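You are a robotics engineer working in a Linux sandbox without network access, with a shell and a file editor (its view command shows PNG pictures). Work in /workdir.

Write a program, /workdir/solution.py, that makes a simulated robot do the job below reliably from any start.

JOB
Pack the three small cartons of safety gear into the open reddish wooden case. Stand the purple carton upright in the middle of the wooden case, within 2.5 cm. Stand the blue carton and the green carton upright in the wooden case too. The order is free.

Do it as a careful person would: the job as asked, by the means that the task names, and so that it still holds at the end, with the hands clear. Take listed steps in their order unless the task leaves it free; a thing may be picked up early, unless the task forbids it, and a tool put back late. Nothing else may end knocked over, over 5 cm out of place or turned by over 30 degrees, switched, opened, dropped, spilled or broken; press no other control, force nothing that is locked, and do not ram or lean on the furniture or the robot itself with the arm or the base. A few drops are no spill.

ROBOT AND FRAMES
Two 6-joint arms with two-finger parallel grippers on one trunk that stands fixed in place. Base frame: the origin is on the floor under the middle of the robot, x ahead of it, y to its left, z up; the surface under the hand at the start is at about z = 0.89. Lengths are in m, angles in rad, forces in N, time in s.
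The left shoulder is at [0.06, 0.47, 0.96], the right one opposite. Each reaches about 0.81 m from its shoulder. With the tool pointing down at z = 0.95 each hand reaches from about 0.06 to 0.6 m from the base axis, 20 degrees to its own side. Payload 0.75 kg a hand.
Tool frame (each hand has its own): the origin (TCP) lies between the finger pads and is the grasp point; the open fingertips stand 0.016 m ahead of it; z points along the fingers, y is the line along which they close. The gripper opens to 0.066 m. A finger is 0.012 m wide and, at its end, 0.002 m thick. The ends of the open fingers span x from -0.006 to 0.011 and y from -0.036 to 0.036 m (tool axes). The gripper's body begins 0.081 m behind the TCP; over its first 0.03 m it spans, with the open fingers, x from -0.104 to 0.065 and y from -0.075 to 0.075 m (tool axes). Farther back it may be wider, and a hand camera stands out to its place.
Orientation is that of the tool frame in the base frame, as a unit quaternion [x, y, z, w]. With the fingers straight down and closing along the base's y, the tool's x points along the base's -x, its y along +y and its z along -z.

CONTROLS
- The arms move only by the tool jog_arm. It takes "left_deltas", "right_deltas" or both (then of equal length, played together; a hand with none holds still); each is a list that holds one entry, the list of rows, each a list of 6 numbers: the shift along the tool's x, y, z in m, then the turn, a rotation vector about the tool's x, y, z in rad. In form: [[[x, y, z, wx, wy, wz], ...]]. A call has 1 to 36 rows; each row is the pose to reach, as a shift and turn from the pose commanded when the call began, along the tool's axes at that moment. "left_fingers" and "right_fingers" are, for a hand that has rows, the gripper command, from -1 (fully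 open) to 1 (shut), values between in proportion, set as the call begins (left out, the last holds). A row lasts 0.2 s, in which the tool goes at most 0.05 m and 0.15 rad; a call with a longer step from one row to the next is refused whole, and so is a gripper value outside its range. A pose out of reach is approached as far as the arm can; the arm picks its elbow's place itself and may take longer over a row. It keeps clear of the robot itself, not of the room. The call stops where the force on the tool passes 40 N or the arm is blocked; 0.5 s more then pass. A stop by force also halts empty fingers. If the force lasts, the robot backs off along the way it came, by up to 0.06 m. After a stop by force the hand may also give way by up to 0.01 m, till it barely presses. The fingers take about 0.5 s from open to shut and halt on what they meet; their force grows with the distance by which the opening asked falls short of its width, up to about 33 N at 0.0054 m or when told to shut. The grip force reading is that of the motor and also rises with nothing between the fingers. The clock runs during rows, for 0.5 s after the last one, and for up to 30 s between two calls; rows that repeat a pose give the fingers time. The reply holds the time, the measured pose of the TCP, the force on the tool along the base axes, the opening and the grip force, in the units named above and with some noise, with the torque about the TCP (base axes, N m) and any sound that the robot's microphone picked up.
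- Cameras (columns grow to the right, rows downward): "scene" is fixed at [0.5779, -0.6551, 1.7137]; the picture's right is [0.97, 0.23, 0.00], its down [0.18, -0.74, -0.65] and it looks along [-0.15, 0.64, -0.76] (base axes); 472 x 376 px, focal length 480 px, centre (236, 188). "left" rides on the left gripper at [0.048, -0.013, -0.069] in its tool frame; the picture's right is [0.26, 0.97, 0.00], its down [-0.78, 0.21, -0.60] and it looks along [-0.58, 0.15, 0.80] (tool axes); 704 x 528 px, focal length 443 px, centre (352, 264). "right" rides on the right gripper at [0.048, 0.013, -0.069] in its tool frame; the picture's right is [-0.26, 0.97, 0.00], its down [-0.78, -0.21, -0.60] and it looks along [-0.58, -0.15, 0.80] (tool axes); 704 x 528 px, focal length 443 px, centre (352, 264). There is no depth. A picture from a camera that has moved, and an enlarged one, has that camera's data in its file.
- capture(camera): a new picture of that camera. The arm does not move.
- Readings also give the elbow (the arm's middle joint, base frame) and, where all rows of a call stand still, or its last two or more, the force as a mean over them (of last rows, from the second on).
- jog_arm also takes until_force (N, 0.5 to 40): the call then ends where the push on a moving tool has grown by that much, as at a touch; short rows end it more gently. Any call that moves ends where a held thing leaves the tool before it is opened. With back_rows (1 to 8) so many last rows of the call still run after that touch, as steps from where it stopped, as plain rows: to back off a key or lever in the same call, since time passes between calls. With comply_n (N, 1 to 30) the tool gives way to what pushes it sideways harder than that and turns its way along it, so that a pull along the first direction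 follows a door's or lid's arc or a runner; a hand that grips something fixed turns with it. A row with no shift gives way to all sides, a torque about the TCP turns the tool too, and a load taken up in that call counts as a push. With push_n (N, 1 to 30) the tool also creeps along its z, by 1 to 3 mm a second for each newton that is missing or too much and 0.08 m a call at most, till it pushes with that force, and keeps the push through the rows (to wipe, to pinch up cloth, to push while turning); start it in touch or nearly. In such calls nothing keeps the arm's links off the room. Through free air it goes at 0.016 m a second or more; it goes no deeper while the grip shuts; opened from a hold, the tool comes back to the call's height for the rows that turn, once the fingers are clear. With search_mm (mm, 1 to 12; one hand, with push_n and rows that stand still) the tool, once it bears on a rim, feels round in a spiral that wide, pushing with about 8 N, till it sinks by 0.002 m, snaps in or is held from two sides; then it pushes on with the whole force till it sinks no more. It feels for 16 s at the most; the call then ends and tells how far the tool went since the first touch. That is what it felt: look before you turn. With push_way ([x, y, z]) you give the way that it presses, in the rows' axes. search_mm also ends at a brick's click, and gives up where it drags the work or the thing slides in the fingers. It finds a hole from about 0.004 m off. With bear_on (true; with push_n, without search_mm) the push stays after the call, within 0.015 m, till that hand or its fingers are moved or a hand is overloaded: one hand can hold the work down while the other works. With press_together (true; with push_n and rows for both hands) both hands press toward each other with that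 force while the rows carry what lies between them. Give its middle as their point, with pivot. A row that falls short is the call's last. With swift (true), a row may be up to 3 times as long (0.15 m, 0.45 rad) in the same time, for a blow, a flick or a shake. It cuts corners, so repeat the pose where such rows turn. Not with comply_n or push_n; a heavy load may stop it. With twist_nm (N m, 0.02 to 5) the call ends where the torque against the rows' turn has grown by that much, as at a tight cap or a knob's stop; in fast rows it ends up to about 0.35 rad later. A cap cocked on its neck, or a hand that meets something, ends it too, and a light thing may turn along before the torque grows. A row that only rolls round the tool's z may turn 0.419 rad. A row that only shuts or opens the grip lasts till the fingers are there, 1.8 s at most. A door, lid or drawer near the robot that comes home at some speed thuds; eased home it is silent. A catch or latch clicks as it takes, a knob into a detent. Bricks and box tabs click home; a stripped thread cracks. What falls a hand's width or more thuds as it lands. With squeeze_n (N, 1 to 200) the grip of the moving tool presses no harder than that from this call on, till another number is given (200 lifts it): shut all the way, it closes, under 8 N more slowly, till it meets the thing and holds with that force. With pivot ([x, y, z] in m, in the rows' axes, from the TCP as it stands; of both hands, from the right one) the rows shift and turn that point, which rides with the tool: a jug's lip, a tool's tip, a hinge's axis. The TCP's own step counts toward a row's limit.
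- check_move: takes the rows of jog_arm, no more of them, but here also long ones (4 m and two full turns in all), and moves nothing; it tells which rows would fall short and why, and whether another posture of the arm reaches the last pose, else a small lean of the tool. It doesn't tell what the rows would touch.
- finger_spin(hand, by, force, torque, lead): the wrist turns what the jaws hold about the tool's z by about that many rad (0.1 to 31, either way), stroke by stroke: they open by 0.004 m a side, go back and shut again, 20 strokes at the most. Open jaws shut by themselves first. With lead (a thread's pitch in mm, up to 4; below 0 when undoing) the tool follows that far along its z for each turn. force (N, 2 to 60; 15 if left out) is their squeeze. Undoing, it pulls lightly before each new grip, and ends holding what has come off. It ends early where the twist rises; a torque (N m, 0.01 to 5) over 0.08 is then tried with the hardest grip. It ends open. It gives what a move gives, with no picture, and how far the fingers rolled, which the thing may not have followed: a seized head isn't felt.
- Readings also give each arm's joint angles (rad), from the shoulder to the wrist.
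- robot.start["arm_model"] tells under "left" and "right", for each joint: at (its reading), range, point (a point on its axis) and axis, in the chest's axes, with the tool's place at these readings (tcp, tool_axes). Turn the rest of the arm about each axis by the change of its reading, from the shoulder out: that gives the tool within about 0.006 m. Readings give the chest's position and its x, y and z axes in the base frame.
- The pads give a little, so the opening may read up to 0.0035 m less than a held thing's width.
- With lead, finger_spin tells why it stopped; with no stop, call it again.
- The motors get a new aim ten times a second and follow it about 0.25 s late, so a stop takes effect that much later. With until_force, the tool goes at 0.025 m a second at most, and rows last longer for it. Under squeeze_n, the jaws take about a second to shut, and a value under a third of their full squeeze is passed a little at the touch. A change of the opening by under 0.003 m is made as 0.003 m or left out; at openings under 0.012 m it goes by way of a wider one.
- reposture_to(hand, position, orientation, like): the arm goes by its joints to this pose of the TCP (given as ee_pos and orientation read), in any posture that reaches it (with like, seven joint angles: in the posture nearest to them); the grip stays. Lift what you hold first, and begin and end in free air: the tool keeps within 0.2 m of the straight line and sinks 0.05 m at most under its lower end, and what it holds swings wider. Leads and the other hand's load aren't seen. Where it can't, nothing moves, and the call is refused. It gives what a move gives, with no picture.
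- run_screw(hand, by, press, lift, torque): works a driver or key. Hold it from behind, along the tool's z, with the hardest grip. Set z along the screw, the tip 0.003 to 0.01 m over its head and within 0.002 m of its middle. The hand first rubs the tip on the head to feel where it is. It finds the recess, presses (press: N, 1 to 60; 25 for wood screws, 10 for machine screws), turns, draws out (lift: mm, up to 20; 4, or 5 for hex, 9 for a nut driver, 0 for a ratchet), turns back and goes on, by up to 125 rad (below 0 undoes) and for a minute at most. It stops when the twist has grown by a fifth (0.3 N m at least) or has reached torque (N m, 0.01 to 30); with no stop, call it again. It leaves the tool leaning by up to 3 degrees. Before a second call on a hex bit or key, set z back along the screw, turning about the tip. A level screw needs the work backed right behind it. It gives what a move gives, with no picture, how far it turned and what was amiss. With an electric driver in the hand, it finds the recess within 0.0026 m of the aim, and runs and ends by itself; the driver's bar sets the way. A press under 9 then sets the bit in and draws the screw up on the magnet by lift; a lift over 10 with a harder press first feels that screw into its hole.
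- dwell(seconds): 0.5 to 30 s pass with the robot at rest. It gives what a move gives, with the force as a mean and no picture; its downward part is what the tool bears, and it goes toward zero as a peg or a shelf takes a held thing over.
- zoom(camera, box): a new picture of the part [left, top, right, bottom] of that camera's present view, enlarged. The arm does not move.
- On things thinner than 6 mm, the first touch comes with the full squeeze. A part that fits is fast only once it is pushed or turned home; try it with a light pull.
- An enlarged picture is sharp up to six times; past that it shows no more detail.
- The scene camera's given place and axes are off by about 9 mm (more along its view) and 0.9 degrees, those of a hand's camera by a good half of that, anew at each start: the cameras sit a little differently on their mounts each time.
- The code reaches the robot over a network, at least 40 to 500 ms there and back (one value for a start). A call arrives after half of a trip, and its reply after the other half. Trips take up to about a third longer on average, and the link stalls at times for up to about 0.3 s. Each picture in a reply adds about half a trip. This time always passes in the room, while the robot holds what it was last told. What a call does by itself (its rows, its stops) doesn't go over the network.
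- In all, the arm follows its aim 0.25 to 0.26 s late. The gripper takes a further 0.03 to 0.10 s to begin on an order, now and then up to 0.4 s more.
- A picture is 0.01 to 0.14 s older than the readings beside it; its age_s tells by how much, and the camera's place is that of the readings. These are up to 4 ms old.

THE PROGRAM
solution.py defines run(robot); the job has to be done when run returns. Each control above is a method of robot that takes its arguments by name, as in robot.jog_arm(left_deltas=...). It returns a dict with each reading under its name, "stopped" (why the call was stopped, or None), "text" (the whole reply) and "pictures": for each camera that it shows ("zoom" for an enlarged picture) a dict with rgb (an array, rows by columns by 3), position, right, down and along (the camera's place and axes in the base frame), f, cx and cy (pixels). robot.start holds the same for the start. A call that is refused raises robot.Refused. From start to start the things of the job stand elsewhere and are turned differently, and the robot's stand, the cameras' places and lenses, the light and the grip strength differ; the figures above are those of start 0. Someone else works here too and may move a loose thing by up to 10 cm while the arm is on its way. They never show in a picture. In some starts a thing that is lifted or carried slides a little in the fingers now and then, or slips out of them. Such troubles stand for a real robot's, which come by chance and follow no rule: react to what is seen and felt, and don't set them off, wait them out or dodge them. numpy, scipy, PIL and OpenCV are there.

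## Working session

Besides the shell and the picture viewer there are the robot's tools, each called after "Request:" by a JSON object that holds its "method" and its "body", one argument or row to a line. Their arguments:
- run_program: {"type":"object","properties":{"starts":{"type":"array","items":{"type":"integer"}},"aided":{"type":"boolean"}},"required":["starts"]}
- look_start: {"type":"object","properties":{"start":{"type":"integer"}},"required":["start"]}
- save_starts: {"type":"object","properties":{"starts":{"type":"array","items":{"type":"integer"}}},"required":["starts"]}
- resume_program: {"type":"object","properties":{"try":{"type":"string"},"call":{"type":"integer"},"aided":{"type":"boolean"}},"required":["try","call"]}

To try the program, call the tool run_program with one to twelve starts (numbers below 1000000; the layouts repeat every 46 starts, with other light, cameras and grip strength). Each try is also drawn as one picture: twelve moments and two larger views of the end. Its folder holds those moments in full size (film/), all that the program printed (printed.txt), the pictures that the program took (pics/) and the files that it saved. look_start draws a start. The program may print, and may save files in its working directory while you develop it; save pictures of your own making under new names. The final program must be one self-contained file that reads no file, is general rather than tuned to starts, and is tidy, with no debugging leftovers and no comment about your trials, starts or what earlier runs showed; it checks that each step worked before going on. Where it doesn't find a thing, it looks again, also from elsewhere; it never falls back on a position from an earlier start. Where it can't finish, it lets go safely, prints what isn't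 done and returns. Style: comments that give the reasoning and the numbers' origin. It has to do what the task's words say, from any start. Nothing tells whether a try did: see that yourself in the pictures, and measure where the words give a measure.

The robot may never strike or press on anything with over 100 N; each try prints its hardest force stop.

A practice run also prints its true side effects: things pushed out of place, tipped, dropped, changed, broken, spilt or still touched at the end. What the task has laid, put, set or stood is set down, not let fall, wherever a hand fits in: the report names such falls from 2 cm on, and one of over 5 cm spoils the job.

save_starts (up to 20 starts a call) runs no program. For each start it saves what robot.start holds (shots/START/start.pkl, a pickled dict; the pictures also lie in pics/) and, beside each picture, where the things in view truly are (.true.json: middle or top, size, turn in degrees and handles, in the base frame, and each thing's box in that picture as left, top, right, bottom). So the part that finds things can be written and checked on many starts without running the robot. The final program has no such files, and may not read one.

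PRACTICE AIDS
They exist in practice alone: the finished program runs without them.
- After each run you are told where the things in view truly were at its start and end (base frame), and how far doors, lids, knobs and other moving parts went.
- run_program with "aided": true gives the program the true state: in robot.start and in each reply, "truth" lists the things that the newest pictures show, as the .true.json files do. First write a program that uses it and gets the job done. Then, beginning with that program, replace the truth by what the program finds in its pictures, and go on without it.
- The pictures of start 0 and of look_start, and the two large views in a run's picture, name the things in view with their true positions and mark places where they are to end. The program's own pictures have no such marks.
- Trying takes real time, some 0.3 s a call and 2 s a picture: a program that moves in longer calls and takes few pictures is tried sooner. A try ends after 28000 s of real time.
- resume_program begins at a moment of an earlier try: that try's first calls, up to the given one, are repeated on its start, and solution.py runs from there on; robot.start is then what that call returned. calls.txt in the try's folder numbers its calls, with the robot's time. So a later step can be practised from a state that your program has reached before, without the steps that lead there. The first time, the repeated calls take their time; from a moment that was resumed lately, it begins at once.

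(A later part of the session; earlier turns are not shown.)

```bash
cd /workdir && cat src/1_geometry.py src/2_*.py
```

```text
"""Pack three cartons upright into the wooden case, the purple one in its middle.

The readings are some degrees off, so the program keeps one estimate (a Kalman filter) of
the things' poses together with the errors of the joints and of the cameras, and feeds it
with the outlines of the cartons, the case and its own fingers. A small search picks the
order, the arm, the lean of the hand and the spot for each carton. Every step is checked in
a new picture, and the plan is made anew from what is seen: a carton that has slid in the
fingers is taken anew, and one that has fallen over is stood up again.

Poses are 4 x 4 matrices in the base frame; lengths are in m and angles in rad.
"""
import functools
import itertools
from collections import namedtuple

import cv2
import numpy as np
from numpy.linalg import inv, norm
from scipy.spatial.transform import Rotation

# ---------------------------------------------------------------------------- the things

BENCH = 0.89                                # height of the work surface
CARTON = np.array([0.075, 0.040, 0.100])    # width, thickness, height; only 0.040 fits the jaws
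BORDER = 0.006                              # strip of colour round the label on a carton's top
CASE = np.array([0.200, 0.280, 0.070])      # outside measures
WALL = 0.010                                # thickness of the case's walls and floor
FLOOR = BENCH + WALL
RIM = BENCH + CASE[2]
CARTONS = ("purple", "blue", "green")
THINGS = ("case",) + CARTONS
SIZE = {"case": CASE, **{name: CARTON for name in CARTONS}}

# ----------------------------------------------------------------------------- the robot

SIDE = {"left": 1, "right": -1}
OTHER = {"left": "right", "right": "left"}
# Link measures: robot.start["arm_model"] with every joint turned back to zero.
SHOULDER = {hand: np.array([0.06, 0.47 * side, 0.96]) for hand, side in SIDE.items()}
UPPER_ARM = np.array([0.0596, 0.0, 0.3])
FOREARM = 0.3
HAND = 0.2
# The stretched arm puts the wrist 0.606 from the shoulder. The straighter the elbow, the more
# of the joints' friction is read as a force along the arm: up to 35 N with the wrist at 0.575,
# and the 40 N that stop a move from 0.585 on.
REACH = 0.575
JAWS = 0.066
DEG = np.pi / 180


def shift(xyz):
    xyz = np.asarray(xyz, float)
    pose = np.tile(np.eye(4), xyz.shape[:-1] + (1, 1))
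    pose[..., :3, 3] = xyz
    return pose


def turn(axis, angle):
    """Turn about the axis "x", "y" or "z"."""
    angle = np.asarray(angle, float)
    i, j = {"x": (1, 2), "y": (2, 0), "z": (0, 1)}[axis]
    pose = np.tile(np.eye(4), angle.shape + (1, 1))
    pose[..., i, i] = pose[..., j, j] = np.cos(angle)
    pose[..., j, i] = np.sin(angle)
    pose[..., i, j] = -np.sin(angle)
    return pose


HALF_TURNS = turn("z", [0, np.pi])


def to_pose(step):
    """Pose from a shift and a rotation vector, the form of jog_arm's rows."""
    step = np.asarray(step, float)
    pose = shift(step[..., :3])
    pose[..., :3, :3] = Rotation.from_rotvec(step[..., 3:]).as_matrix()
    return pose


def to_step(pose):
    spin = Rotation.from_matrix(pose[..., :3, :3]).as_rotvec()
    return np.concatenate([pose[..., :3, 3], spin], -1)


def apply(pose, points):
    return points @ np.swapaxes(pose[..., :3, :3], -1, -2) + pose[..., None, :3, 3]


def wrap(angle):
    return (angle + np.pi) % (2 * np.pi) - np.pi


def yaw_of(pose):
    """Heading of a carton or a hand, read from its y axis, which stays about level in both."""
    return np.arctan2(-pose[..., 0, 1], pose[..., 1, 1])


def lean_of(pose):
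    """How far a hand's fingers lean from straight down towards its heading."""
    return np.arctan2(-pose[..., 2, 0], -pose[..., 2, 2])


def hand_pose(xyz, heading, lean, bank=0):
    """Fingers down, then leant so that they point towards the heading. The line along which
    the jaws close is level, or rises by the bank."""
    return shift(xyz) @ turn("z", heading) @ turn("x", bank) @ turn("y", np.pi - lean)


def joints_of(hand, reply):
    """The six moving joints, with the left arm's mirrored ones signed like the right's."""
    side = -SIDE[hand]
    return np.array(reply[hand + "_joint angles"])[[0, 1, 3, 4, 5, 6]] * [side, 1, 1, side, 1, side]


def forward(hand, q):
    q = np.moveaxis(np.asarray(q), -1, 0)
    return (shift(SHOULDER[hand]) @ turn("z", q[0]) @ turn("y", q[1]) @ shift(UPPER_ARM)
            @ turn("y", q[2]) @ shift([0, 0, FOREARM])
            @ turn("z", q[3]) @ turn("y", q[4]) @ turn("z", q[5]) @ shift([0, 0, HAND]))


def wrist_of(hand, pose):
    return pose[..., :3, 3] - HAND * pose[..., :3, 2] - SHOULDER[hand]


def inverse(hand, pose):
    """Joints for a pose, elbow up and wrist bent downward; too far gives a straight arm."""
    wrist = wrist_of(hand, pose)
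    upper, crank = norm(UPPER_ARM), np.arctan2(UPPER_ARM[0], UPPER_ARM[2])
    cosine = ((wrist ** 2).sum(-1) - upper ** 2 - FOREARM ** 2) / (2 * upper * FOREARM)
    bend = np.arccos(np.clip(cosine, -1, 1))
    waist = np.arctan2(wrist[..., 1], wrist[..., 0])
    shoulder = (np.arctan2(norm(wrist[..., :2], axis=-1), wrist[..., 2]) - crank
                - np.arctan2(FOREARM * np.sin(bend), upper + FOREARM * np.cos(bend)))
    rest = turn("y", -(shoulder + bend + crank)) @ turn("z", -waist) @ pose
    return np.stack([waist, shoulder, bend + crank,
                     np.arctan2(rest[..., 1, 2], rest[..., 0, 2]),
                     np.arccos(np.clip(rest[..., 2, 2], -1, 1)),
                     np.arctan2(rest[..., 2, 1], -rest[..., 2, 0])], -1)


def joint_room(q):
    """Least angle left to a joint's end. The ends are arm_model's, less 5 degrees for the
    joints' errors; the wrist also keeps from stretching, where its two rolls line up, and
    from turning over."""
    low = np.array([-120, -99, 20, -120, 15, -168]) * DEG
    high = np.array([120, 65, 165, 120, 121, 168]) * DEG
    return np.minimum(q - low, high - q).min(-1)


def within_reach(hand, pose):
    """The pose, with the hand leant away from the shoulder as far as the wrist lies out of
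    reach. That keeps the TCP in its place; what 25 degrees leave over, it is drawn in."""
    line, fingers = pose[..., :3, 3] - SHOULDER[hand], pose[..., :3, 2]
    span = norm(line, axis=-1, keepdims=True)
    bent = np.arccos(np.clip((line * fingers).sum(-1, keepdims=True) / span, -1, 1))
    most = np.arccos(np.clip((span ** 2 + HAND ** 2 - REACH ** 2) / (2 * span * HAND), -1, 1))
    axis = np.cross(fingers, line)
    spin = axis / (norm(axis, axis=-1, keepdims=True) + 1e-12) * np.clip(bent - most, 0, 25 * DEG)
    pose = pose.copy()
    pose[..., :3, :3] = Rotation.from_rotvec(spin).as_matrix() @ pose[..., :3, :3]
    wrist = wrist_of(hand, pose)
    out = norm(wrist[..., :2], axis=-1, keepdims=True)
    excess = np.maximum(out - np.sqrt(np.maximum(REACH ** 2 - wrist[..., 2:] ** 2, 0.01)), 0)
    return shift(-wrist * [1, 1, 0] * excess / out) @ pose


def finger_section(z, opening):
    """Corners (low x, high x, inner y, outer y) of the finger on the +y side at this z.
    A finger is a wedge; the two sections were measured in the hand cameras' pictures."""
    tip = np.array([-0.0022, 0.0076, 0.0, 0.0022])          # at z = 0.0164
    root = np.array([-0.0217, 0.0195, 0.0052, 0.0255])      # at z = -0.040
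    return tip + (root - tip) * (0.0164 - z) / 0.0564 + np.array([0, 0, 0.5, 0.5]) * opening


def gripper_balls(opening):
    """The hand as balls (x, y, z, radius in the tool frame), within the stated spans."""
    balls = []
    for z in (0.016, 0.004, -0.008, -0.02, -0.035, -0.05, -0.065):
        low, high, _, outer = finger_section(z, opening)
        across = (low, high) if z > -0.01 else (low, (low + high) / 2, high)
        balls += [(x, side * outer, z, 0) for x in across for side in (1, -1)]
    balls += [(x, y, -0.094, 0.014) for x in (-0.022, 0.022)
              for y in (-0.064, -0.032, 0, 0.032, 0.064)]                   # the jaws' rail
    balls += [(0.054, y, -0.078, 0.012) for y in (-0.013, 0.013)]           # the camera
    balls += [(-0.075, 0, -0.1, 0.034)]                                     # block opposite it
    balls += [(0, 0, z, 0.036) for z in (-0.13, -0.165, -0.2)]              # the wrist
    return np.array(balls)


def case_walls(pose):
    """The four walls as (pose, size)."""
    walls = []
    for axis, side in itertools.product((0, 1), (1, -1)):
        size = CASE.copy()
        size[axis] = WALL
        walls.append((pose @ shift(side * (CASE - size) / 2), size))
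    return walls


def in_case(case, xyz):
    return bool((np.abs(apply(inv(case), np.array([xyz]))[0, :2]) < CASE[:2] / 2 - WALL).all())


def half_height(pose, size=CARTON):
    return np.abs(pose[..., 2, :3]) @ size / 2


# -------------------------------------------------------------------------------- seeing

def chroma(rgb):
    """Log ratios red/green and blue/green, which shade changes little, and log brightness.
    The 6 added to each channel keeps the grain of dark pixels from counting as colour."""
    level = np.log(rgb + np.float32(6))
    return level[..., 0] - level[..., 1], level[..., 2] - level[..., 1], level.mean(-1)


def tint(rgb, name):
    """Above zero where a colour is the thing's. Grey and plywood lie along a line from
    (0, 0) to (0.5, -0.9) in the two ratios; each bound runs between that line and the thing."""
    r, b, light = chroma(rgb)
    if name == "green":
        return np.minimum(-r - 0.35 * b - 0.15, -b - 0.05)
    if name == "purple":
        return np.minimum(np.minimum(r + b - 0.5, b + 0.15), r - 0.2)
    if name == "blue":
        return np.minimum(np.minimum(b - r - 0.07, 0.5 - r - b), 0.15 - r)
    # Both woods redden in the shade, so the case's bound moves with the brightness.
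    return np.minimum(r + 0.35 * b + 0.1 * (light - 4) - 0.32, -b - 0.15)


def stated_pose(shot):
    pose = shift(shot["position"])
    pose[:3, :3] = Rotation.from_matrix(np.c_[shot["right"], shot["down"], shot["along"]]).as_matrix()
    return pose


def white_balance(shot):
    """Gains for red, green and blue that make up for a camera's colour cast. The bench is known
    by its place, not its colour, and most of what is bright there is plywood."""
    picture, gains = Picture(shot), np.ones(3)
    grid = itertools.product(np.arange(0.25, 0.8, 0.004), np.arange(-0.9, 0.9, 0.004), [BENCH])
    pixels = picture.project(apply(inv(stated_pose(shot)), np.array(list(grid))))
    colours = picture.at(picture.soft, pixels[picture.inside(pixels)])
    level = colours.max(-1)
    lit = level > 0.5 * np.percentile(np.r_[level, 100], 80)
    plywood = colours[lit & (level < 250)]
    if len(plywood) < 200:
        return gains
    # Lit plywood has the ratios (0.28, -0.52). Shade and glare move them by up to 0.18, so blue
    # is put right only beyond that, and not where overexposure has left just the shadows.
    cast = np.median(chroma(plywood)[:2], axis=1) - [0.28, -0.52]
    trust = len(plywood) / lit.sum() * norm(cast) ** 4 / (norm(cast) ** 4 + 0.18 ** 4)
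    gains[2] = np.exp(-trust * cast[1])
    # Red then puts the plywood 0.115 under the case's bound, which shade does not alter.
    for _ in range(2):
        gains[0] *= np.exp(-np.median(tint(plywood * gains, "case")) - 0.115)
    return gains


def box_edges():
    """The unit box's twelve edges: both ends and the normals of the two faces that meet."""
    rows = []
    for axis, a, b in itertools.product(range(3), (1, -1), (1, -1)):
        one, two = a * np.eye(3)[(axis + 1) % 3], b * np.eye(3)[(axis + 2) % 3]
        along = np.cross(one, two)
        rows.append(((one + two - along) / 2, (one + two + along) / 2, one, two))
    return np.array(rows).transpose(1, 0, 2)


EDGE_FROM, EDGE_TO, FACE_A, FACE_B = box_edges()


def eye_of(view):
    """The camera's place in a thing's frame. A view is the thing's pose in the camera's."""
    return -np.einsum("...ij,...i->...j", view[..., :3, :3], view[..., :3, 3])


def outline_signs(eye, size):
    """Per edge: 0 unless just one of its faces is seen, else the sense in which it runs round
    the outline."""
    return ((eye @ FACE_B.T > np.abs(FACE_B) @ size / 2).astype(int)
            - (eye @ FACE_A.T > np.abs(FACE_A) @ size / 2))


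def blocked(points, boxes):
    """Which points (camera frame) lie behind one of the boxes (view, size)."""
    hit = np.zeros(len(points), bool)
    for view, size in boxes:
        back = inv(view)
        eye, ray = back[:3, 3], points @ back[:3, :3].T + 1e-9
        a, b = (-size / 2 - eye) / ray, (size / 2 - eye) / ray
        enter, leave = np.minimum(a, b).max(1), np.maximum(a, b).min(1)
        hit |= (enter < leave) & (leave > 0) & (enter < 1 - 0.004 / norm(points, axis=1))
    return hit


def best_sample(score, spread, rng, rounds=8, count=250):
    """Cross-entropy search: the step that scores best, drawn at first with this covariance."""
    mean = np.zeros(6)
    for _ in range(rounds):
        steps = rng.multivariate_normal(mean, spread, count, check_valid="ignore")
        steps[0] = mean
        best = steps[np.argsort(-score(steps))[:count // 10]]
        spread = (best - mean).T @ (best - mean) / len(best) + 0.03 * spread
        mean = best.mean(0)
    return mean


class Match(namedtuple("Match", "points normals pixels weights")):
    """Model points, each with the outward normal and the pixel of the edge found for it."""

    def misses(self, picture, view):
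        return ((picture.project(apply(view, self.points)) - self.pixels) * self.normals).sum(-1)

    def normal_equations(self, picture, view):
        miss = self.misses(picture, view)
        slope = (self.misses(picture, view @ to_pose(1e-5 * np.eye(6))) - miss) / 1e-5
        return (slope * self.weights) @ slope.T, (slope * self.weights) @ miss


class Fit(namedtuple("Fit", "view match surprise agree whole clash")):
    """view: the fitted pose. surprise: its squared distance from the expected one, in sigmas.
    agree: share of the outline in sight that lies on an edge. whole: share of all the outline
    that does. clash: share of the area that is plywood inside it, or its colour just outside."""

    def convinces(self):
        """Whether the fit is good enough to overrule what was believed."""
        return self.agree >= 0.8 and self.whole >= 0.4 and self.clash <= 0.12 and self.surprise <= 25


class Picture:
    """One picture, with what is needed to lay a box's or the fingers' outline over it."""

    def __init__(self, shot, shrink=1, gains=1):
        self.rgb = cv2.resize(shot["rgb"] * np.float32(gains), None, fx=1 / shrink, fy=1 / shrink,
                              interpolation=cv2.INTER_AREA)
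        self.soft = cv2.GaussianBlur(self.rgb, (0, 0), 1.0)
        self.f = shot["f"] / shrink
        self.centre = np.array([shot["cx"], shot["cy"]]) / shrink - 0.5
        self.height, self.width = self.rgb.shape[:2]
        self.hidden = np.zeros((self.height, self.width), bool)
        self.rng = np.random.default_rng(0)

    def project(self, points):
        return points[..., :2] / np.maximum(points[..., 2:], 0.005) * self.f + self.centre

    def inside(self, pixels, border=5):
        return ((pixels > border) & (pixels < [self.width - border, self.height - border])).all(-1)

    @staticmethod
    def sample(image, pixels):
        pixels = np.atleast_2d(pixels.T).T.astype(np.float32)
        return cv2.remap(image, pixels.reshape(len(pixels), -1, 2), None, cv2.INTER_LINEAR,
                         borderMode=cv2.BORDER_REPLICATE)

    def at(self, mask, pixels):
        spot = np.clip(np.round(pixels), 0, [self.width - 1, self.height - 1]).astype(int)
        return mask[spot[..., 1], spot[..., 0]]

    def fill(self, points):
        """Mask of the convex body with these corners (camera frame)."""
        mask = np.zeros((self.height, self.width), np.uint8)
        points = points[points[:, 2] > 0.005]
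        if len(points) > 2:
            corners = np.round(np.clip(self.project(points), -2e4, 2e4)).astype(np.int32)
            cv2.fillConvexPoly(mask, cv2.convexHull(corners), 1)
        return mask

    def fill_box(self, view, size):
        along = np.linspace(0, 1, 12)[:, None, None]
        return self.fill(apply(view, ((EDGE_FROM + along * (EDGE_TO - EDGE_FROM)) * size).reshape(-1, 3)))

    def hide_fingers(self, view, opening, margin):
        mask = np.zeros((self.height, self.width), np.uint8)
        for side in (1, -1):
            corners = []
            for z in np.linspace(0.0164, -0.075, 14):
                low, high, inner, outer = finger_section(z, opening)
                corners += [(x, side * y, z) for x in (low, high) for y in (inner, outer)]
            mask |= self.fill(apply(view, np.array(corners)))
        self.hidden = cv2.dilate(mask, np.ones((2 * margin + 1,) * 2)) > 0

    def sort_colours(self, views):
        """A mask for each thing, one for plywood and one for the robot's grey and black.
        The views tell where things are expected."""
        self.masks = {}
        speck = np.ones((2, 2) if self.width < 500 else (4, 4))
        for name in THINGS:
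            mask = ((tint(self.soft, name) > 0) & ~self.hidden).astype(np.uint8)
            mask = cv2.morphologyEx(mask, cv2.MORPH_OPEN, speck)
            if name != "case":
                # A carton is convex, so the hull of its colour takes in its white labels.
                joined = cv2.morphologyEx(mask, cv2.MORPH_CLOSE, np.ones((5, 5)))
                for blob in cv2.findContours(joined, cv2.RETR_EXTERNAL, cv2.CHAIN_APPROX_SIMPLE)[0]:
                    cv2.fillConvexPoly(mask, cv2.convexHull(blob), 1)
                # The label across its front may cut the colour in two.
                if name in views and (pieces := mask & self.fill_box(views[name], CARTON + 0.02)).any():
                    cv2.fillConvexPoly(mask, cv2.convexHull(cv2.findNonZero(pieces)), 1)
            self.masks[name] = mask > 0
        rest = ~np.any([*self.masks.values(), self.hidden], axis=0)
        self.wood = rest & (chroma(self.soft)[1] < -0.3) & (self.soft.max(-1) > 50)
        self.grey = rest & ~self.wood
        self.blobs = {name: cv2.connectedComponentsWithStats(mask.astype(np.uint8))[1:]
                      for name, mask in self.masks.items()}
        self.sums = {}

    def cover(self, name, views):
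        """How well each view covers the thing's colour and spares the bench. Anything else
        might stand in front of it and counts little. By Green's theorem the sum over the
        area is taken along the outline alone, from sums along the rows."""
        if name not in self.sums:
            worth = np.where(self.masks[name], 1, np.where(self.wood, -0.8, -0.15 * ~self.hidden))
            self.sums[name] = np.pad(np.cumsum(worth, 1), ((0, 0), (1, 0)))
        size = SIZE[name]
        a, b = (self.project(apply(views, end * size)) for end in (EDGE_FROM, EDGE_TO))
        top, bottom = (np.clip(end[..., 1], -0.5, self.height - 0.5) for end in (a, b))
        y = top[..., None] + (bottom - top)[..., None] * np.linspace(0.05, 0.95, 10)
        slant = (b[..., 0] - a[..., 0]) / (b[..., 1] - a[..., 1] + 1e-9)
        x = a[..., :1] + (y - a[..., 1:]) * slant[..., None]
        sums = self.sums[name][np.clip(y + 0.5, 0, self.height - 1).astype(int),
                               np.clip(x + 1, 0, self.width).astype(int)].mean(-1)
        return (sums * (bottom - top) * outline_signs(eye_of(views), size)).sum(-1)

    def outline(self, name, view, screens):
        """Points on the box's outline, about 5 px apart, that the picture could show; their
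        outward normals; and the share of the whole outline that each stands for."""
        size = SIZE[name]
        bevel = 0.003 if name == "case" else 0.001      # the edges are slightly rounded
        eye = eye_of(view)
        # Where the strip behind the top label is under 1.5 px wide, the colour ends before it.
        grazing = name != "case" and 0 < (eye[2] - size[2] / 2) * BORDER * self.f < 1.5 * eye @ eye
        signs = outline_signs(eye * [1, 1, not grazing], size)
        points, normals, shares = [np.zeros((0, 3))], [np.zeros((0, 2))], [np.zeros(0)]
        edges = np.flatnonzero(signs)
        for edge in edges:
            front, back = (FACE_A[edge], FACE_B[edge])[::-signs[edge]]
            inset = BORDER * front * (grazing and back[2] > 0)
            a, b = (end[edge] * (size - 2 * bevel) - inset for end in (EDGE_FROM, EDGE_TO))
            out = np.cross(b - a, a - eye)
            out *= np.sign(out @ (back + 0.1 * front)) / norm(out)
            line = np.linspace(a, b, 150)[5:-5] + bevel * out
            seen = apply(view, line)
            pixels = self.project(seen)
            fine = (seen[:, 2] > 0.015) & self.inside(pixels)
            if fine.sum() < 2:
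                continue
            run = norm(pixels[fine] - pixels[fine][0], axis=1)
            _, first, count = np.unique(run // 5, return_index=True, return_counts=True)
            normal = (view[:3, :3] @ out)[:2]
            points.append(line[fine][first])
            normals.append(np.tile(normal / norm(normal), (len(first), 1)))
            shares.append(count / len(line) / len(edges))
        points, normals, shares = map(np.concatenate, (points, normals, shares))
        seen = apply(view, points)
        free = ~blocked(seen, screens) & ~self.at(self.hidden, self.project(seen))
        return points[free], normals[free], shares[free]

    def finger_outline(self, view, opening):
        """The same for the three straight edges that bound each finger in its own camera."""
        points, normals = [], []
        for side in (1, -1):
            (x0, x1, y0, y1), (u0, u1, v0, v1) = (finger_section(z, opening) for z in (0.0164, -0.015))
            middle = self.project(apply(view, np.array([[0, side * (y0 + 0.004), -0.01]])))[0]
            for a, b, count in (([x1, y1, 0.0164], [u1, v1, -0.015], 18),
                                ([x1, y0, 0.0164], [x0, y0, 0.0164], 7),
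                                ([x0, y0, 0.0164], [u0, v0, -0.015], 18)):
                line = np.linspace(a, b, count)[1:-1] * [1, side, 1]
                ends = self.project(apply(view, line[[0, -1]]))
                normal = (ends[1] - ends[0])[::-1] * [1, -1]
                points.append(line)
                normals += [normal * np.sign(normal @ (ends[0] - middle)) / norm(normal)] * len(line)
        points = np.concatenate(points)
        return points, np.array(normals), np.full(len(points), 1 / len(points))

    def find_edges(self, name, pixels, normals, reach):
        """Along each normal, the nearby pixel where the thing's colour ends."""
        offsets = np.arange(-reach - 4, reach + 5)
        lines = pixels[:, None] + normals[:, None] * offsets[:, None]
        colours = np.mean([self.sample(self.rgb, lines + k * (normals[:, ::-1] * [1, -1])[:, None])
                           for k in range(-2, 3)], axis=0)

        def moved(values, by):
            return values[:, 4 + by:len(offsets) - 4 + by]

        root = np.sqrt(colours + 6)
        slope = np.pad(norm(root[:, 2:] - root[:, :-2], axis=2), ((0, 0), (1, 1)))
        own = np.log(75 / (colours.max(-1) + 10)) / 2 if name == "fingers" else tint(colours, name)
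        inner = np.max([moved(own, -k) for k in (1, 2, 3)], axis=0)
        outer = np.minimum(moved(own, 2) + moved(own, 3), moved(own, 3) + moved(own, 4)) / 2
        before, peak, after = (moved(slope, k) for k in (-1, 0, 1))
        ends = (inner - outer > 0.08) & (peak >= before) & (peak >= after)
        if name != "fingers":
            ends &= (inner > -0.02) & (outer < 0.02)
        merit = (ends * np.minimum(inner - outer, 0.4) * np.sqrt(peak)
                 * np.exp(-0.5 * (offsets[4:-4] / reach) ** 2))
        best = np.arange(len(pixels)), merit.argmax(1)
        fraction = (after - before)[best] / np.maximum(2 * (2 * peak - before - after)[best], 1e-3)
        edges = pixels + normals * (offsets[4:-4][best[1]] + np.clip(fraction, -1, 1))[:, None]
        found = (merit[best] > 0.03) & self.inside(edges, 2)
        return edges, found & ~self.at(self.hidden, edges + 2 * normals)

    def refine(self, name, expected, spread, step, outline):
        """Draw the outline onto the picture's edges, starting at expected @ step."""
        prior = inv(spread)
        for reach in (10, 6, 4, 3):
            view = expected @ to_pose(step)
            points, normals, shares = outline(view)
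            if len(points) < 8:
                return None
            pixels = self.project(apply(view, points))
            edges, found = self.find_edges(name, pixels, normals, reach)
            match = Match(points, normals, edges, None)
            for _ in range(3):
                # Neighbouring points share their errors, so each counts as good to 2 px only.
                miss = match.misses(self, view)
                match = match._replace(weights=found / (1 + (3 * miss / reach) ** 2) ** 2 / 2 ** 2)
                stiffness, pull = match.normal_equations(self, view)
                step = step - np.linalg.solve(stiffness + prior, pull + prior @ step)
                view = expected @ to_pose(step)
        on_edge = found & (np.abs(match.misses(self, view)) < 1.5)
        in_sight = on_edge | (name == "fingers")
        if name != "fingers":
            # Grey well inside the outline is most likely an arm in front of the thing.
            in_sight |= ~(self.at(self.grey, pixels - 3 * normals) & self.at(self.grey, pixels - 6 * normals))
        if on_edge.sum() < 8:
            return None
        return Fit(view, match, step @ prior @ step, on_edge.sum() / in_sight.sum(),
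                   shares[on_edge].sum(), 0 if name == "fingers" else self.clash(name, view))

    def clash(self, name, view):
        area = self.fill_box(view, SIZE[name])
        core = cv2.erode(area, np.ones((5, 5))) > 0
        labels = self.blobs[name][0]
        own = np.isin(labels, np.unique(labels[core & self.masks[name]]))
        spilt = own & (cv2.dilate(area, np.ones((7, 7))) == 0)
        wrong = (core & self.wood).sum() + spilt.sum()
        return wrong / max(wrong + (own & ~spilt).sum(), 1)

    def fit(self, name, expected, spread, screens):
        """Fit a box that is expected at a view, with this covariance: by area, then by edges."""
        scale = 0.3 * np.sqrt(self.masks[name].sum() + 400)
        prior = inv(spread)

        def score(steps):
            return (self.cover(name, expected @ to_pose(steps))
                    - 0.5 * scale * np.einsum("ni,ij,nj->n", steps, prior, steps))

        step = best_sample(score, 2 * spread, self.rng)
        return self.refine(name, expected, spread, step, lambda view: self.outline(name, view, screens))

    def fit_fingers(self, expected, spread, opening):
        dark = -cv2.GaussianBlur(np.log(self.rgb.max(-1) + 10), (0, 0), 3)
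        points, normals, _ = self.finger_outline(expected, opening)

        def score(steps):
            pixels = self.project(apply(expected @ to_pose(steps), points))
            contrast = self.sample(dark, pixels - 5 * normals) - self.sample(dark, pixels + 5 * normals)
            return np.clip(contrast, -0.3, 0.8).sum(1)

        step = best_sample(score, 2 * spread, self.rng, count=600)
        return self.refine("fingers", expected, spread, step,
                           lambda view: self.finger_outline(view, opening))
```

```bash
cd /workdir && cat src/3_world.py
```

```text
# -------------------------------------------------------------------------- the estimate

# The three ways in which a carton can rest: upright, on its narrow side and flat.
POSTURES = (np.eye(4), turn("y", np.pi / 2), turn("x", np.pi / 2))
# Sigmas of a thing's pose, along and about the base's axes: one that rests somewhere near ...
RESTING = np.array([0.03, 0.03, 0.0005, 0.003, 0.003, 20 * DEG])
# ... and, in the tool's axes, one between the pads, which fix y and the turns about x and z.
HELD = np.array([0.004, 0.001, 0.004, 1 * DEG, 6 * DEG, 1 * DEG])
SLIDE = 0.015       # sigma of a slide in the fingers; three or four of them take a carton out
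# The cameras' sigmas are the stated ones. The stated 2 to 6 degrees of the hand arise mostly
# in the three small joints of the wrist.
SCENE = np.array([0.007, 0.007, 0.011] + [0.7 * DEG] * 3)
MOUNT = np.array([0.004, 0.004, 0.006] + [0.4 * DEG] * 3)
JOINTS = np.array([0.9, 0.9, 1.0, 2.2, 2.2, 2.5]) * DEG


class World:
    """Kalman filter over the things' poses and the robot's errors, six numbers to a block.

    A thing's block is a small step about its middle, along the axes of the base or of the
    hand that holds it. "play" is what constant joint errors leave unexplained of a hand's
    pose; it starts afresh with each picture.
    """

    def __init__(self, start):
        blocks = ["scene", "play", *THINGS] + [(kind, hand) for kind in ("joints", "mount") for hand in SIDE]
        self.slot = {block: slice(6 * k, 6 * k + 6) for k, block in enumerate(blocks)}
        self.mean = np.zeros(6 * len(blocks))
        self.spread = np.zeros((len(self.mean),) * 2)
        self.anchor = dict.fromkeys(THINGS)
        self.holder = dict.fromkeys(THINGS)
        self.lying = dict.fromkeys(THINGS, 0)       # odds that a thing lies rather than stands
        self.votes = dict.fromkeys(THINGS, 0)       # how well it is known which end is its top
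        self.misses = dict.fromkeys(THINGS, 0)      # how many full searches have not found it
        self.calibrated = dict.fromkeys(SIDE, False)
        self.given = {camera: stated_pose(shot) for camera, shot in start["pictures"].items()}
        self.gains = {camera: white_balance(shot) for camera, shot in start["pictures"].items()}
        self.joints, self.opening = {}, {}
        self.read(start)
        self.reset("scene", SCENE)
        for hand in SIDE:
            self.given[hand] = inv(forward(hand, self.joints[hand])) @ self.given[hand]
            self.reset(("mount", hand), MOUNT)
            self.reset(("joints", hand), JOINTS)

    def read(self, reply):
        for hand in SIDE:
            if hand + "_joint angles" in reply:
                self.joints[hand] = joints_of(hand, reply)
                self.opening[hand] = reply[hand + "_opening"]

    def reset(self, block, sigmas):
        slot = self.slot[block]
        self.mean[slot] = 0
        self.spread[slot, :] = self.spread[:, slot] = 0
        self.loosen(block, sigmas)

    def loosen(self, block, sigmas):
        slot = self.slot[block]
        self.spread[slot, slot] += np.diag(np.square(sigmas))

    def block(self, block, state=None):
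        return (self.mean if state is None else state)[..., self.slot[block]]

    def tool(self, hand, state=None):
        """Where the hand truly is."""
        return forward(hand, self.joints[hand] + self.block(("joints", hand), state))

    def camera(self, camera, state=None):
        if camera == "scene":
            return self.given[camera] @ to_pose(self.block("scene", state))
        return (self.tool(camera, state) @ to_pose(self.block("play", state)) @ self.given[camera]
                @ to_pose(self.block(("mount", camera), state)))

    def local(self, name, state=None):
        """A thing's pose in the frame of the base, or of the hand that holds it."""
        middle = self.anchor[name][:3, 3]
        return shift(middle) @ to_pose(self.block(name, state)) @ shift(-middle) @ self.anchor[name]

    def pose(self, name, state=None):
        if self.holder[name] is None:
            return self.local(name, state)
        return (self.tool(self.holder[name], state) @ to_pose(self.block("play", state))
                @ self.local(name, state))

    def known(self):
        return [name for name in THINGS if self.anchor[name] is not None]

    def missing(self):
        """The things that are being sought. After two full searches one is off the bench."""
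        return [name for name in THINGS if self.anchor[name] is None and self.misses[name] < 2]

    def standing(self, but=None):
        return {name: self.pose(name) for name in self.known() if name != but and not self.holder[name]}

    def fallen(self):
        return [name for name, pose in self.standing().items() if pose[2, 2] < 0.5]

    def view(self, camera, name, state=None):
        if name == "fingers":
            return inv(self.given[camera] @ to_pose(self.block(("mount", camera), state)))
        return inv(self.camera(camera, state)) @ self.pose(name, state)

    def linearise(self, camera, name, state):
        """A thing's view, and how that changes with the state."""
        view = self.view(camera, name, state)
        nudged = self.view(camera, name, state + 1e-5 * np.eye(len(state)))
        return view, to_step(inv(view) @ nudged).T / 1e-5

    def expect(self, camera, name, slack=0):
        view, slope = self.linearise(camera, name, self.mean)
        return view, slope @ (self.spread + slack) @ slope.T + 1e-8 * np.eye(6)

    def absorb(self, camera, name, picture, fit):
        """Iterated Kalman update with the edges of a fit."""
        stiffness, pull = fit.match.normal_equations(picture, fit.view)
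        state = self.mean
        for _ in range(3):
            view, slope = self.linearise(camera, name, state)
            gain = self.spread @ slope.T @ inv(np.eye(6) + stiffness @ slope @ self.spread @ slope.T)
            off = to_step(inv(fit.view) @ view) - slope @ (state - self.mean)
            state = self.mean - gain @ (pull + stiffness @ off)
        self.mean = state
        self.spread = self.spread - gain @ stiffness @ slope @ self.spread
        self.spread = (self.spread + self.spread.T) / 2

    def rest(self, name, pose, sigmas=RESTING):
        """Take a thing to rest at about this pose, squarely on the bench or the case's floor."""
        pose = pose.copy()
        axis = np.abs(pose[2, :3]).argmax()
        lean = np.cross(pose[:3, axis] * np.sign(pose[2, axis]), [0, 0, 1])
        spin = Rotation.from_rotvec(lean * np.arcsin(min(norm(lean), 1)) / (norm(lean) + 1e-12))
        pose[:3, :3] = spin.as_matrix() @ pose[:3, :3]
        packed = name != "case" and "case" in self.known() and in_case(self.pose("case"), pose[:3, 3])
        pose[2, 3] = (FLOOR if packed else BENCH) + half_height(pose, SIZE[name])
        self.anchor[name], self.holder[name] = pose, None
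        self.reset(name, sigmas)

    def hold(self, name, hand):
        """Take a carton to be gripped: the pads have centred it and squared it to themselves."""
        pose = inv(self.tool(hand)) @ self.pose(name)
        pose[:3, :3] = Rotation.align_vectors([[0, np.sign(pose[1, 1]), 0]],
                                              [pose[:3, 1]])[0].as_matrix() @ pose[:3, :3]
        pose[1, 3] = 0
        self.anchor[name], self.holder[name], self.lying[name] = pose, hand, 0
        self.reset(name, HELD)

    def allow_slide(self, name, times=1):
        """A carton that has been lifted or carried may have slid down and turned."""
        self.loosen(name, times * HELD * [1, 0.3, 1, 0.3, 1, 0.3])
        down = np.r_[times * SLIDE * self.tool(self.holder[name])[2, :3], 0, 0, 0]
        self.spread[self.slot[name], self.slot[name]] += np.outer(down, down)

    def hang_sigma(self, name):
        """How unsure it is how far down a held carton hangs."""
        up = np.r_[self.tool(self.holder[name])[2, :3], 0, 0, 0]
        return np.sqrt(up @ self.spread[self.slot[name], self.slot[name]] @ up)

    def face(self, name, like):
        """A carton looks the same after half a turn: name its axes to match this pose."""
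        self.anchor[name] = max(self.anchor[name] @ HALF_TURNS,
                                key=lambda pose: np.trace(pose[:3, :3].T @ like[:3, :3]))

    def forget(self, name):
        """From above, upright and on the narrow side look much alike, so history decides: a
        carton that was dropped may well lie, one that is missed perhaps, and no other."""
        if name != "case":
            self.lying[name] = 1 if self.holder[name] else max(self.lying[name], 0.75)
        self.anchor[name] = self.holder[name] = None

    def doubt(self, name):
        """A thing that was not seen where it should be may have been nudged."""
        self.loosen(name, RESTING / 3)

    def slack(self):
        """The spread to add to an estimate that proves too sure of itself: half of the first
        doubt about the scene camera and the joints, and a nudge to each standing thing."""
        sigmas = np.zeros(len(self.mean))
        sigmas[self.slot["scene"]] = SCENE / 2
        for hand in SIDE:
            sigmas[self.slot["joints", hand]] = JOINTS / 2
        for name in self.standing():
            sigmas[self.slot[name]] = RESTING / 3
        return np.diag(sigmas ** 2)

    def screens(self, camera, name):
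        """The boxes that may hide part of a thing from this camera."""
        boxes = []
        for other in self.known():
            if other != name:
                view = self.view(camera, other)
                boxes += case_walls(view) if other == "case" else [(view, CARTON)]
        return [(view, size + 0.003) for view, size in boxes]

    def prepare(self, camera, shot, shrink):
        picture = Picture(shot, shrink, self.gains[camera])
        if camera != "scene":
            picture.hide_fingers(self.view(camera, "fingers"), self.opening[camera],
                                 1 + (4 if self.calibrated[camera] else 24) // shrink)
        picture.sort_colours({name: self.view(camera, name) for name in self.known()})
        return picture

    def observe(self, camera, shot):
        """Bring the estimate up to date with a picture; returns the things that it confirms."""
        self.reset("play", [0.001] * 3 + [0.2 * DEG] * 3)
        if camera != "scene":
            # The joints' errors drift a little with posture and load.
            self.loosen(("joints", camera), np.array([0.03, 0.04, 0.05, 0.12, 0.12, 0.12]) * DEG)
            self.calibrate(camera, Picture(shot))
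        prepared = functools.cache(lambda shrink: self.prepare(camera, shot, shrink))
        picture, seen = prepared(1), []
        order = sorted(THINGS, key=lambda name: -picture.masks[name].sum())
        if any(self.contradicts(camera, name, picture) for name in self.standing()):
            self.spread += self.slack()
        for name in order:
            if name in self.known():
                # Close up, a pixel would be finer than the cartons are true to their shape.
                away = norm(np.maximum(np.abs(eye_of(self.view(camera, name))) - SIZE[name] / 2, 0))
                shrink = 1 if name == "case" or away > 0.12 else 2 if away > 0.06 else 4
                if self.follow(camera, name, prepared(shrink)) or self.dangles(camera, name, prepared(shrink)):
                    seen.append(name)
        for name in order:
            if name not in seen and not self.holder[name]:
                if self.search(camera, name, picture):
                    seen.append(name)
                elif name in self.known() and self.vacated(camera, name, picture):
                    self.forget(name)
        for name in self.fallen():
            if name in seen:
                self.find_top(camera, name, picture)
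        self.mean[self.slot["play"]] = 0
        return seen

    def calibrate(self, hand, picture):
        """The open fingers' outline tells how the camera sits on the hand."""
        if not self.calibrated[hand] and self.opening[hand] > JAWS - 0.002:
            fit = picture.fit_fingers(*self.expect(hand, "fingers"), JAWS)
            if fit and fit.agree > 0.8 and fit.surprise < 30:
                self.absorb(hand, "fingers", picture, fit)
                self.calibrated[hand] = True

    def contradicts(self, camera, name, picture):
        """Whether much of a thing's outline fits well only where the estimate rules it out.
        One poor fit can bring that about, and the filter would never get over it by itself."""
        if picture.masks[name].sum() < 40:
            return False
        screens = self.screens(camera, name)
        near = picture.fit(name, *self.expect(camera, name), screens)
        if near and near.agree > 0.8 and near.surprise < 25:
            return False
        far = picture.fit(name, *self.expect(camera, name, self.slack()), screens)
        if not far or not far.convinces():
            return False
        return not near or near.surprise >= 25 or near.whole < 0.75 * far.whole

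    def follow(self, camera, name, picture):
        """Look for a thing where it is expected. Chance exceeds a surprise of 25 (six degrees
        of freedom) less than once in a thousand times; beyond that the thing has moved."""
        if picture.masks[name].sum() < 40:
            return False
        fit = picture.fit(name, *self.expect(camera, name), self.screens(camera, name))
        if not fit or fit.surprise > 25 or fit.agree < 0.6 or fit.clash > 0.15:
            return False
        # The less a pose was expected, the more of the outline has to speak for it.
        if fit.whole < 0.1 + 0.015 * fit.surprise:
            return False
        self.absorb(camera, name, picture, fit)
        return True

    def dangles(self, camera, name, picture):
        """Look for a held carton that has slid to the very fingertips and swung round there.
        That is rare, so it takes a convincing fit; in so wide a range every other search fails."""
        if not self.holder[name] or picture.masks[name].sum() < 40:
            return False
        before = self.spread.copy()
        self.allow_slide(name, 4)
        for _ in range(3):
            fit = picture.fit(name, *self.expect(camera, name), self.screens(camera, name))
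            if fit and fit.convinces() and self.differ(fit.view, self.view(camera, name)):
                self.absorb(camera, name, picture, fit)
                return True
        self.spread = before
        return False

    def search(self, camera, name, picture):
        """Look for a thing wherever its colour shows on the bench. A new pose is taken only
        if much of the outline is seen and no other pose explains the picture as well."""
        eye = self.camera(camera)
        labels, stats, centres = picture.blobs[name]
        # Colour that the thing does not explain, if it is where it was thought to be.
        stray = picture.masks[name].copy()
        if name in self.known():
            stray &= cv2.dilate(picture.fill_box(self.view(camera, name), SIZE[name]), np.ones((7, 7))) == 0
        before = self.anchor[name], self.mean.copy(), self.spread.copy()
        sigmas = RESTING * ([2, 2, 1, 1, 1, 1] if name == "case" else [1, 1, 8, 1, 1, 1])
        spots = []
        for blob in 1 + np.argsort(-stats[1:, cv2.CC_STAT_AREA])[:4]:
            ray = eye[:3, :3] @ np.r_[(centres[blob] - picture.centre) / picture.f, 1]
            depth = (BENCH + 0.05 - eye[2, 3]) / min(ray[2], -1e-3)
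            spot = eye[:3, 3] + depth * ray
            # It must show at least half as much as the smallest face.
            area = stats[blob, cv2.CC_STAT_AREA] * (depth / picture.f) ** 2
            if (self.plausible(name, spot) and area > np.sort(SIZE[name])[:2].prod() / 2
                    and stray[labels == blob].mean() > 0.1):
                spots.append(spot)
        fits = []
        for posture in POSTURES if self.lying[name] else POSTURES[:1]:
            odds = 1 if posture is POSTURES[0] else self.lying[name]
            for spot, yaw in itertools.product(spots, np.arange(4) * np.pi / 4):
                self.rest(name, shift(spot) @ turn("z", yaw) @ posture, sigmas)
                fit = picture.fit(name, *self.expect(camera, name), self.screens(camera, name))
                if fit and fit.surprise < 30 and fit.clash < 0.12:
                    fits.append((odds * fit.agree * np.sqrt(fit.whole) - fit.clash, fit))
        self.anchor[name], self.mean, self.spread = before
        if not fits:
            return False
        merit, best = max(fits, key=lambda entry: entry[0])
        rival = max((other for other, fit in fits if self.differ(fit.view, best.view)), default=0)
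        if best.agree < 0.7 or best.whole < 0.4 or rival > 0.9 * merit:
            return False
        self.rest(name, eye @ best.view)
        self.absorb(camera, name, picture, best)
        self.votes[name] = self.misses[name] = 0
        return True

    def find_top(self, camera, name, picture):
        """Tell the ends of a lying carton apart: the top has a white label, the base is plain.
        The end that faces the camera has a say as far as it faces it squarely."""
        view = self.view(camera, name)
        eye = eye_of(view)
        squarely = (abs(eye[2]) - CARTON[2] / 2) / norm(eye)
        patch = np.linspace(-0.7, 0.7, 7)
        points = apply(view, np.array(list(itertools.product(patch, patch, [np.sign(eye[2])])))
                       * (CARTON / 2 - [BORDER, BORDER, 0]))
        pixels = picture.project(points)
        pixels = pixels[picture.inside(pixels) & ~picture.at(picture.hidden, pixels)
                        & ~blocked(points, self.screens(camera, name))]
        if squarely < 0.2 or len(pixels) < 20:
            return
        colours = picture.at(picture.soft, pixels)
        plain = tint(colours, name) > 0
        white = ~plain & (colours.max(-1) > 50)     # darker still, it may be the base in shade
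        self.votes[name] += squarely * np.sign(eye[2]) * (int(white.mean() > 0.5) - int(plain.mean() > 0.8))
        if self.votes[name] < 0:
            self.anchor[name], self.votes[name] = self.anchor[name] @ turn("x", np.pi), -self.votes[name]

    def plausible(self, name, spot):
        """In the arms' range, and not much over the stated 0.1 from where the thing was."""
        if name in self.known():
            return norm((spot - self.pose(name)[:3, 3])[:2]) < 0.2
        return 0.15 < spot[0] < 0.95 and abs(spot[1]) < 0.6

    @staticmethod
    def differ(one, other):
        """Whether two poses of a box differ by more than noise and the box's symmetry."""
        between = inv(one) @ other
        return norm(between[:3, 3]) > 0.03 or np.abs(np.diag(between)[:3]).min() < np.cos(20 * DEG)

    def vacated(self, camera, name, picture):
        """Whether the picture shows bare wood where the thing was thought to be."""
        inner = np.array(list(itertools.product(np.linspace(-0.4, 0.4, 5), repeat=3))) * SIZE[name]
        points = apply(self.view(camera, name), inner)
        pixels = picture.project(points)
        pixels = pixels[(points[:, 2] > 0.02) & picture.inside(pixels)
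                        & ~blocked(points, self.screens(camera, name))]
        bare = picture.wood if name == "case" else picture.wood | picture.masks["case"]
        count, own = picture.at(bare, pixels).sum(), picture.at(picture.masks[name], pixels).sum()
        return count > 25 and count > 0.6 * len(pixels) and own < 0.1 * count
```

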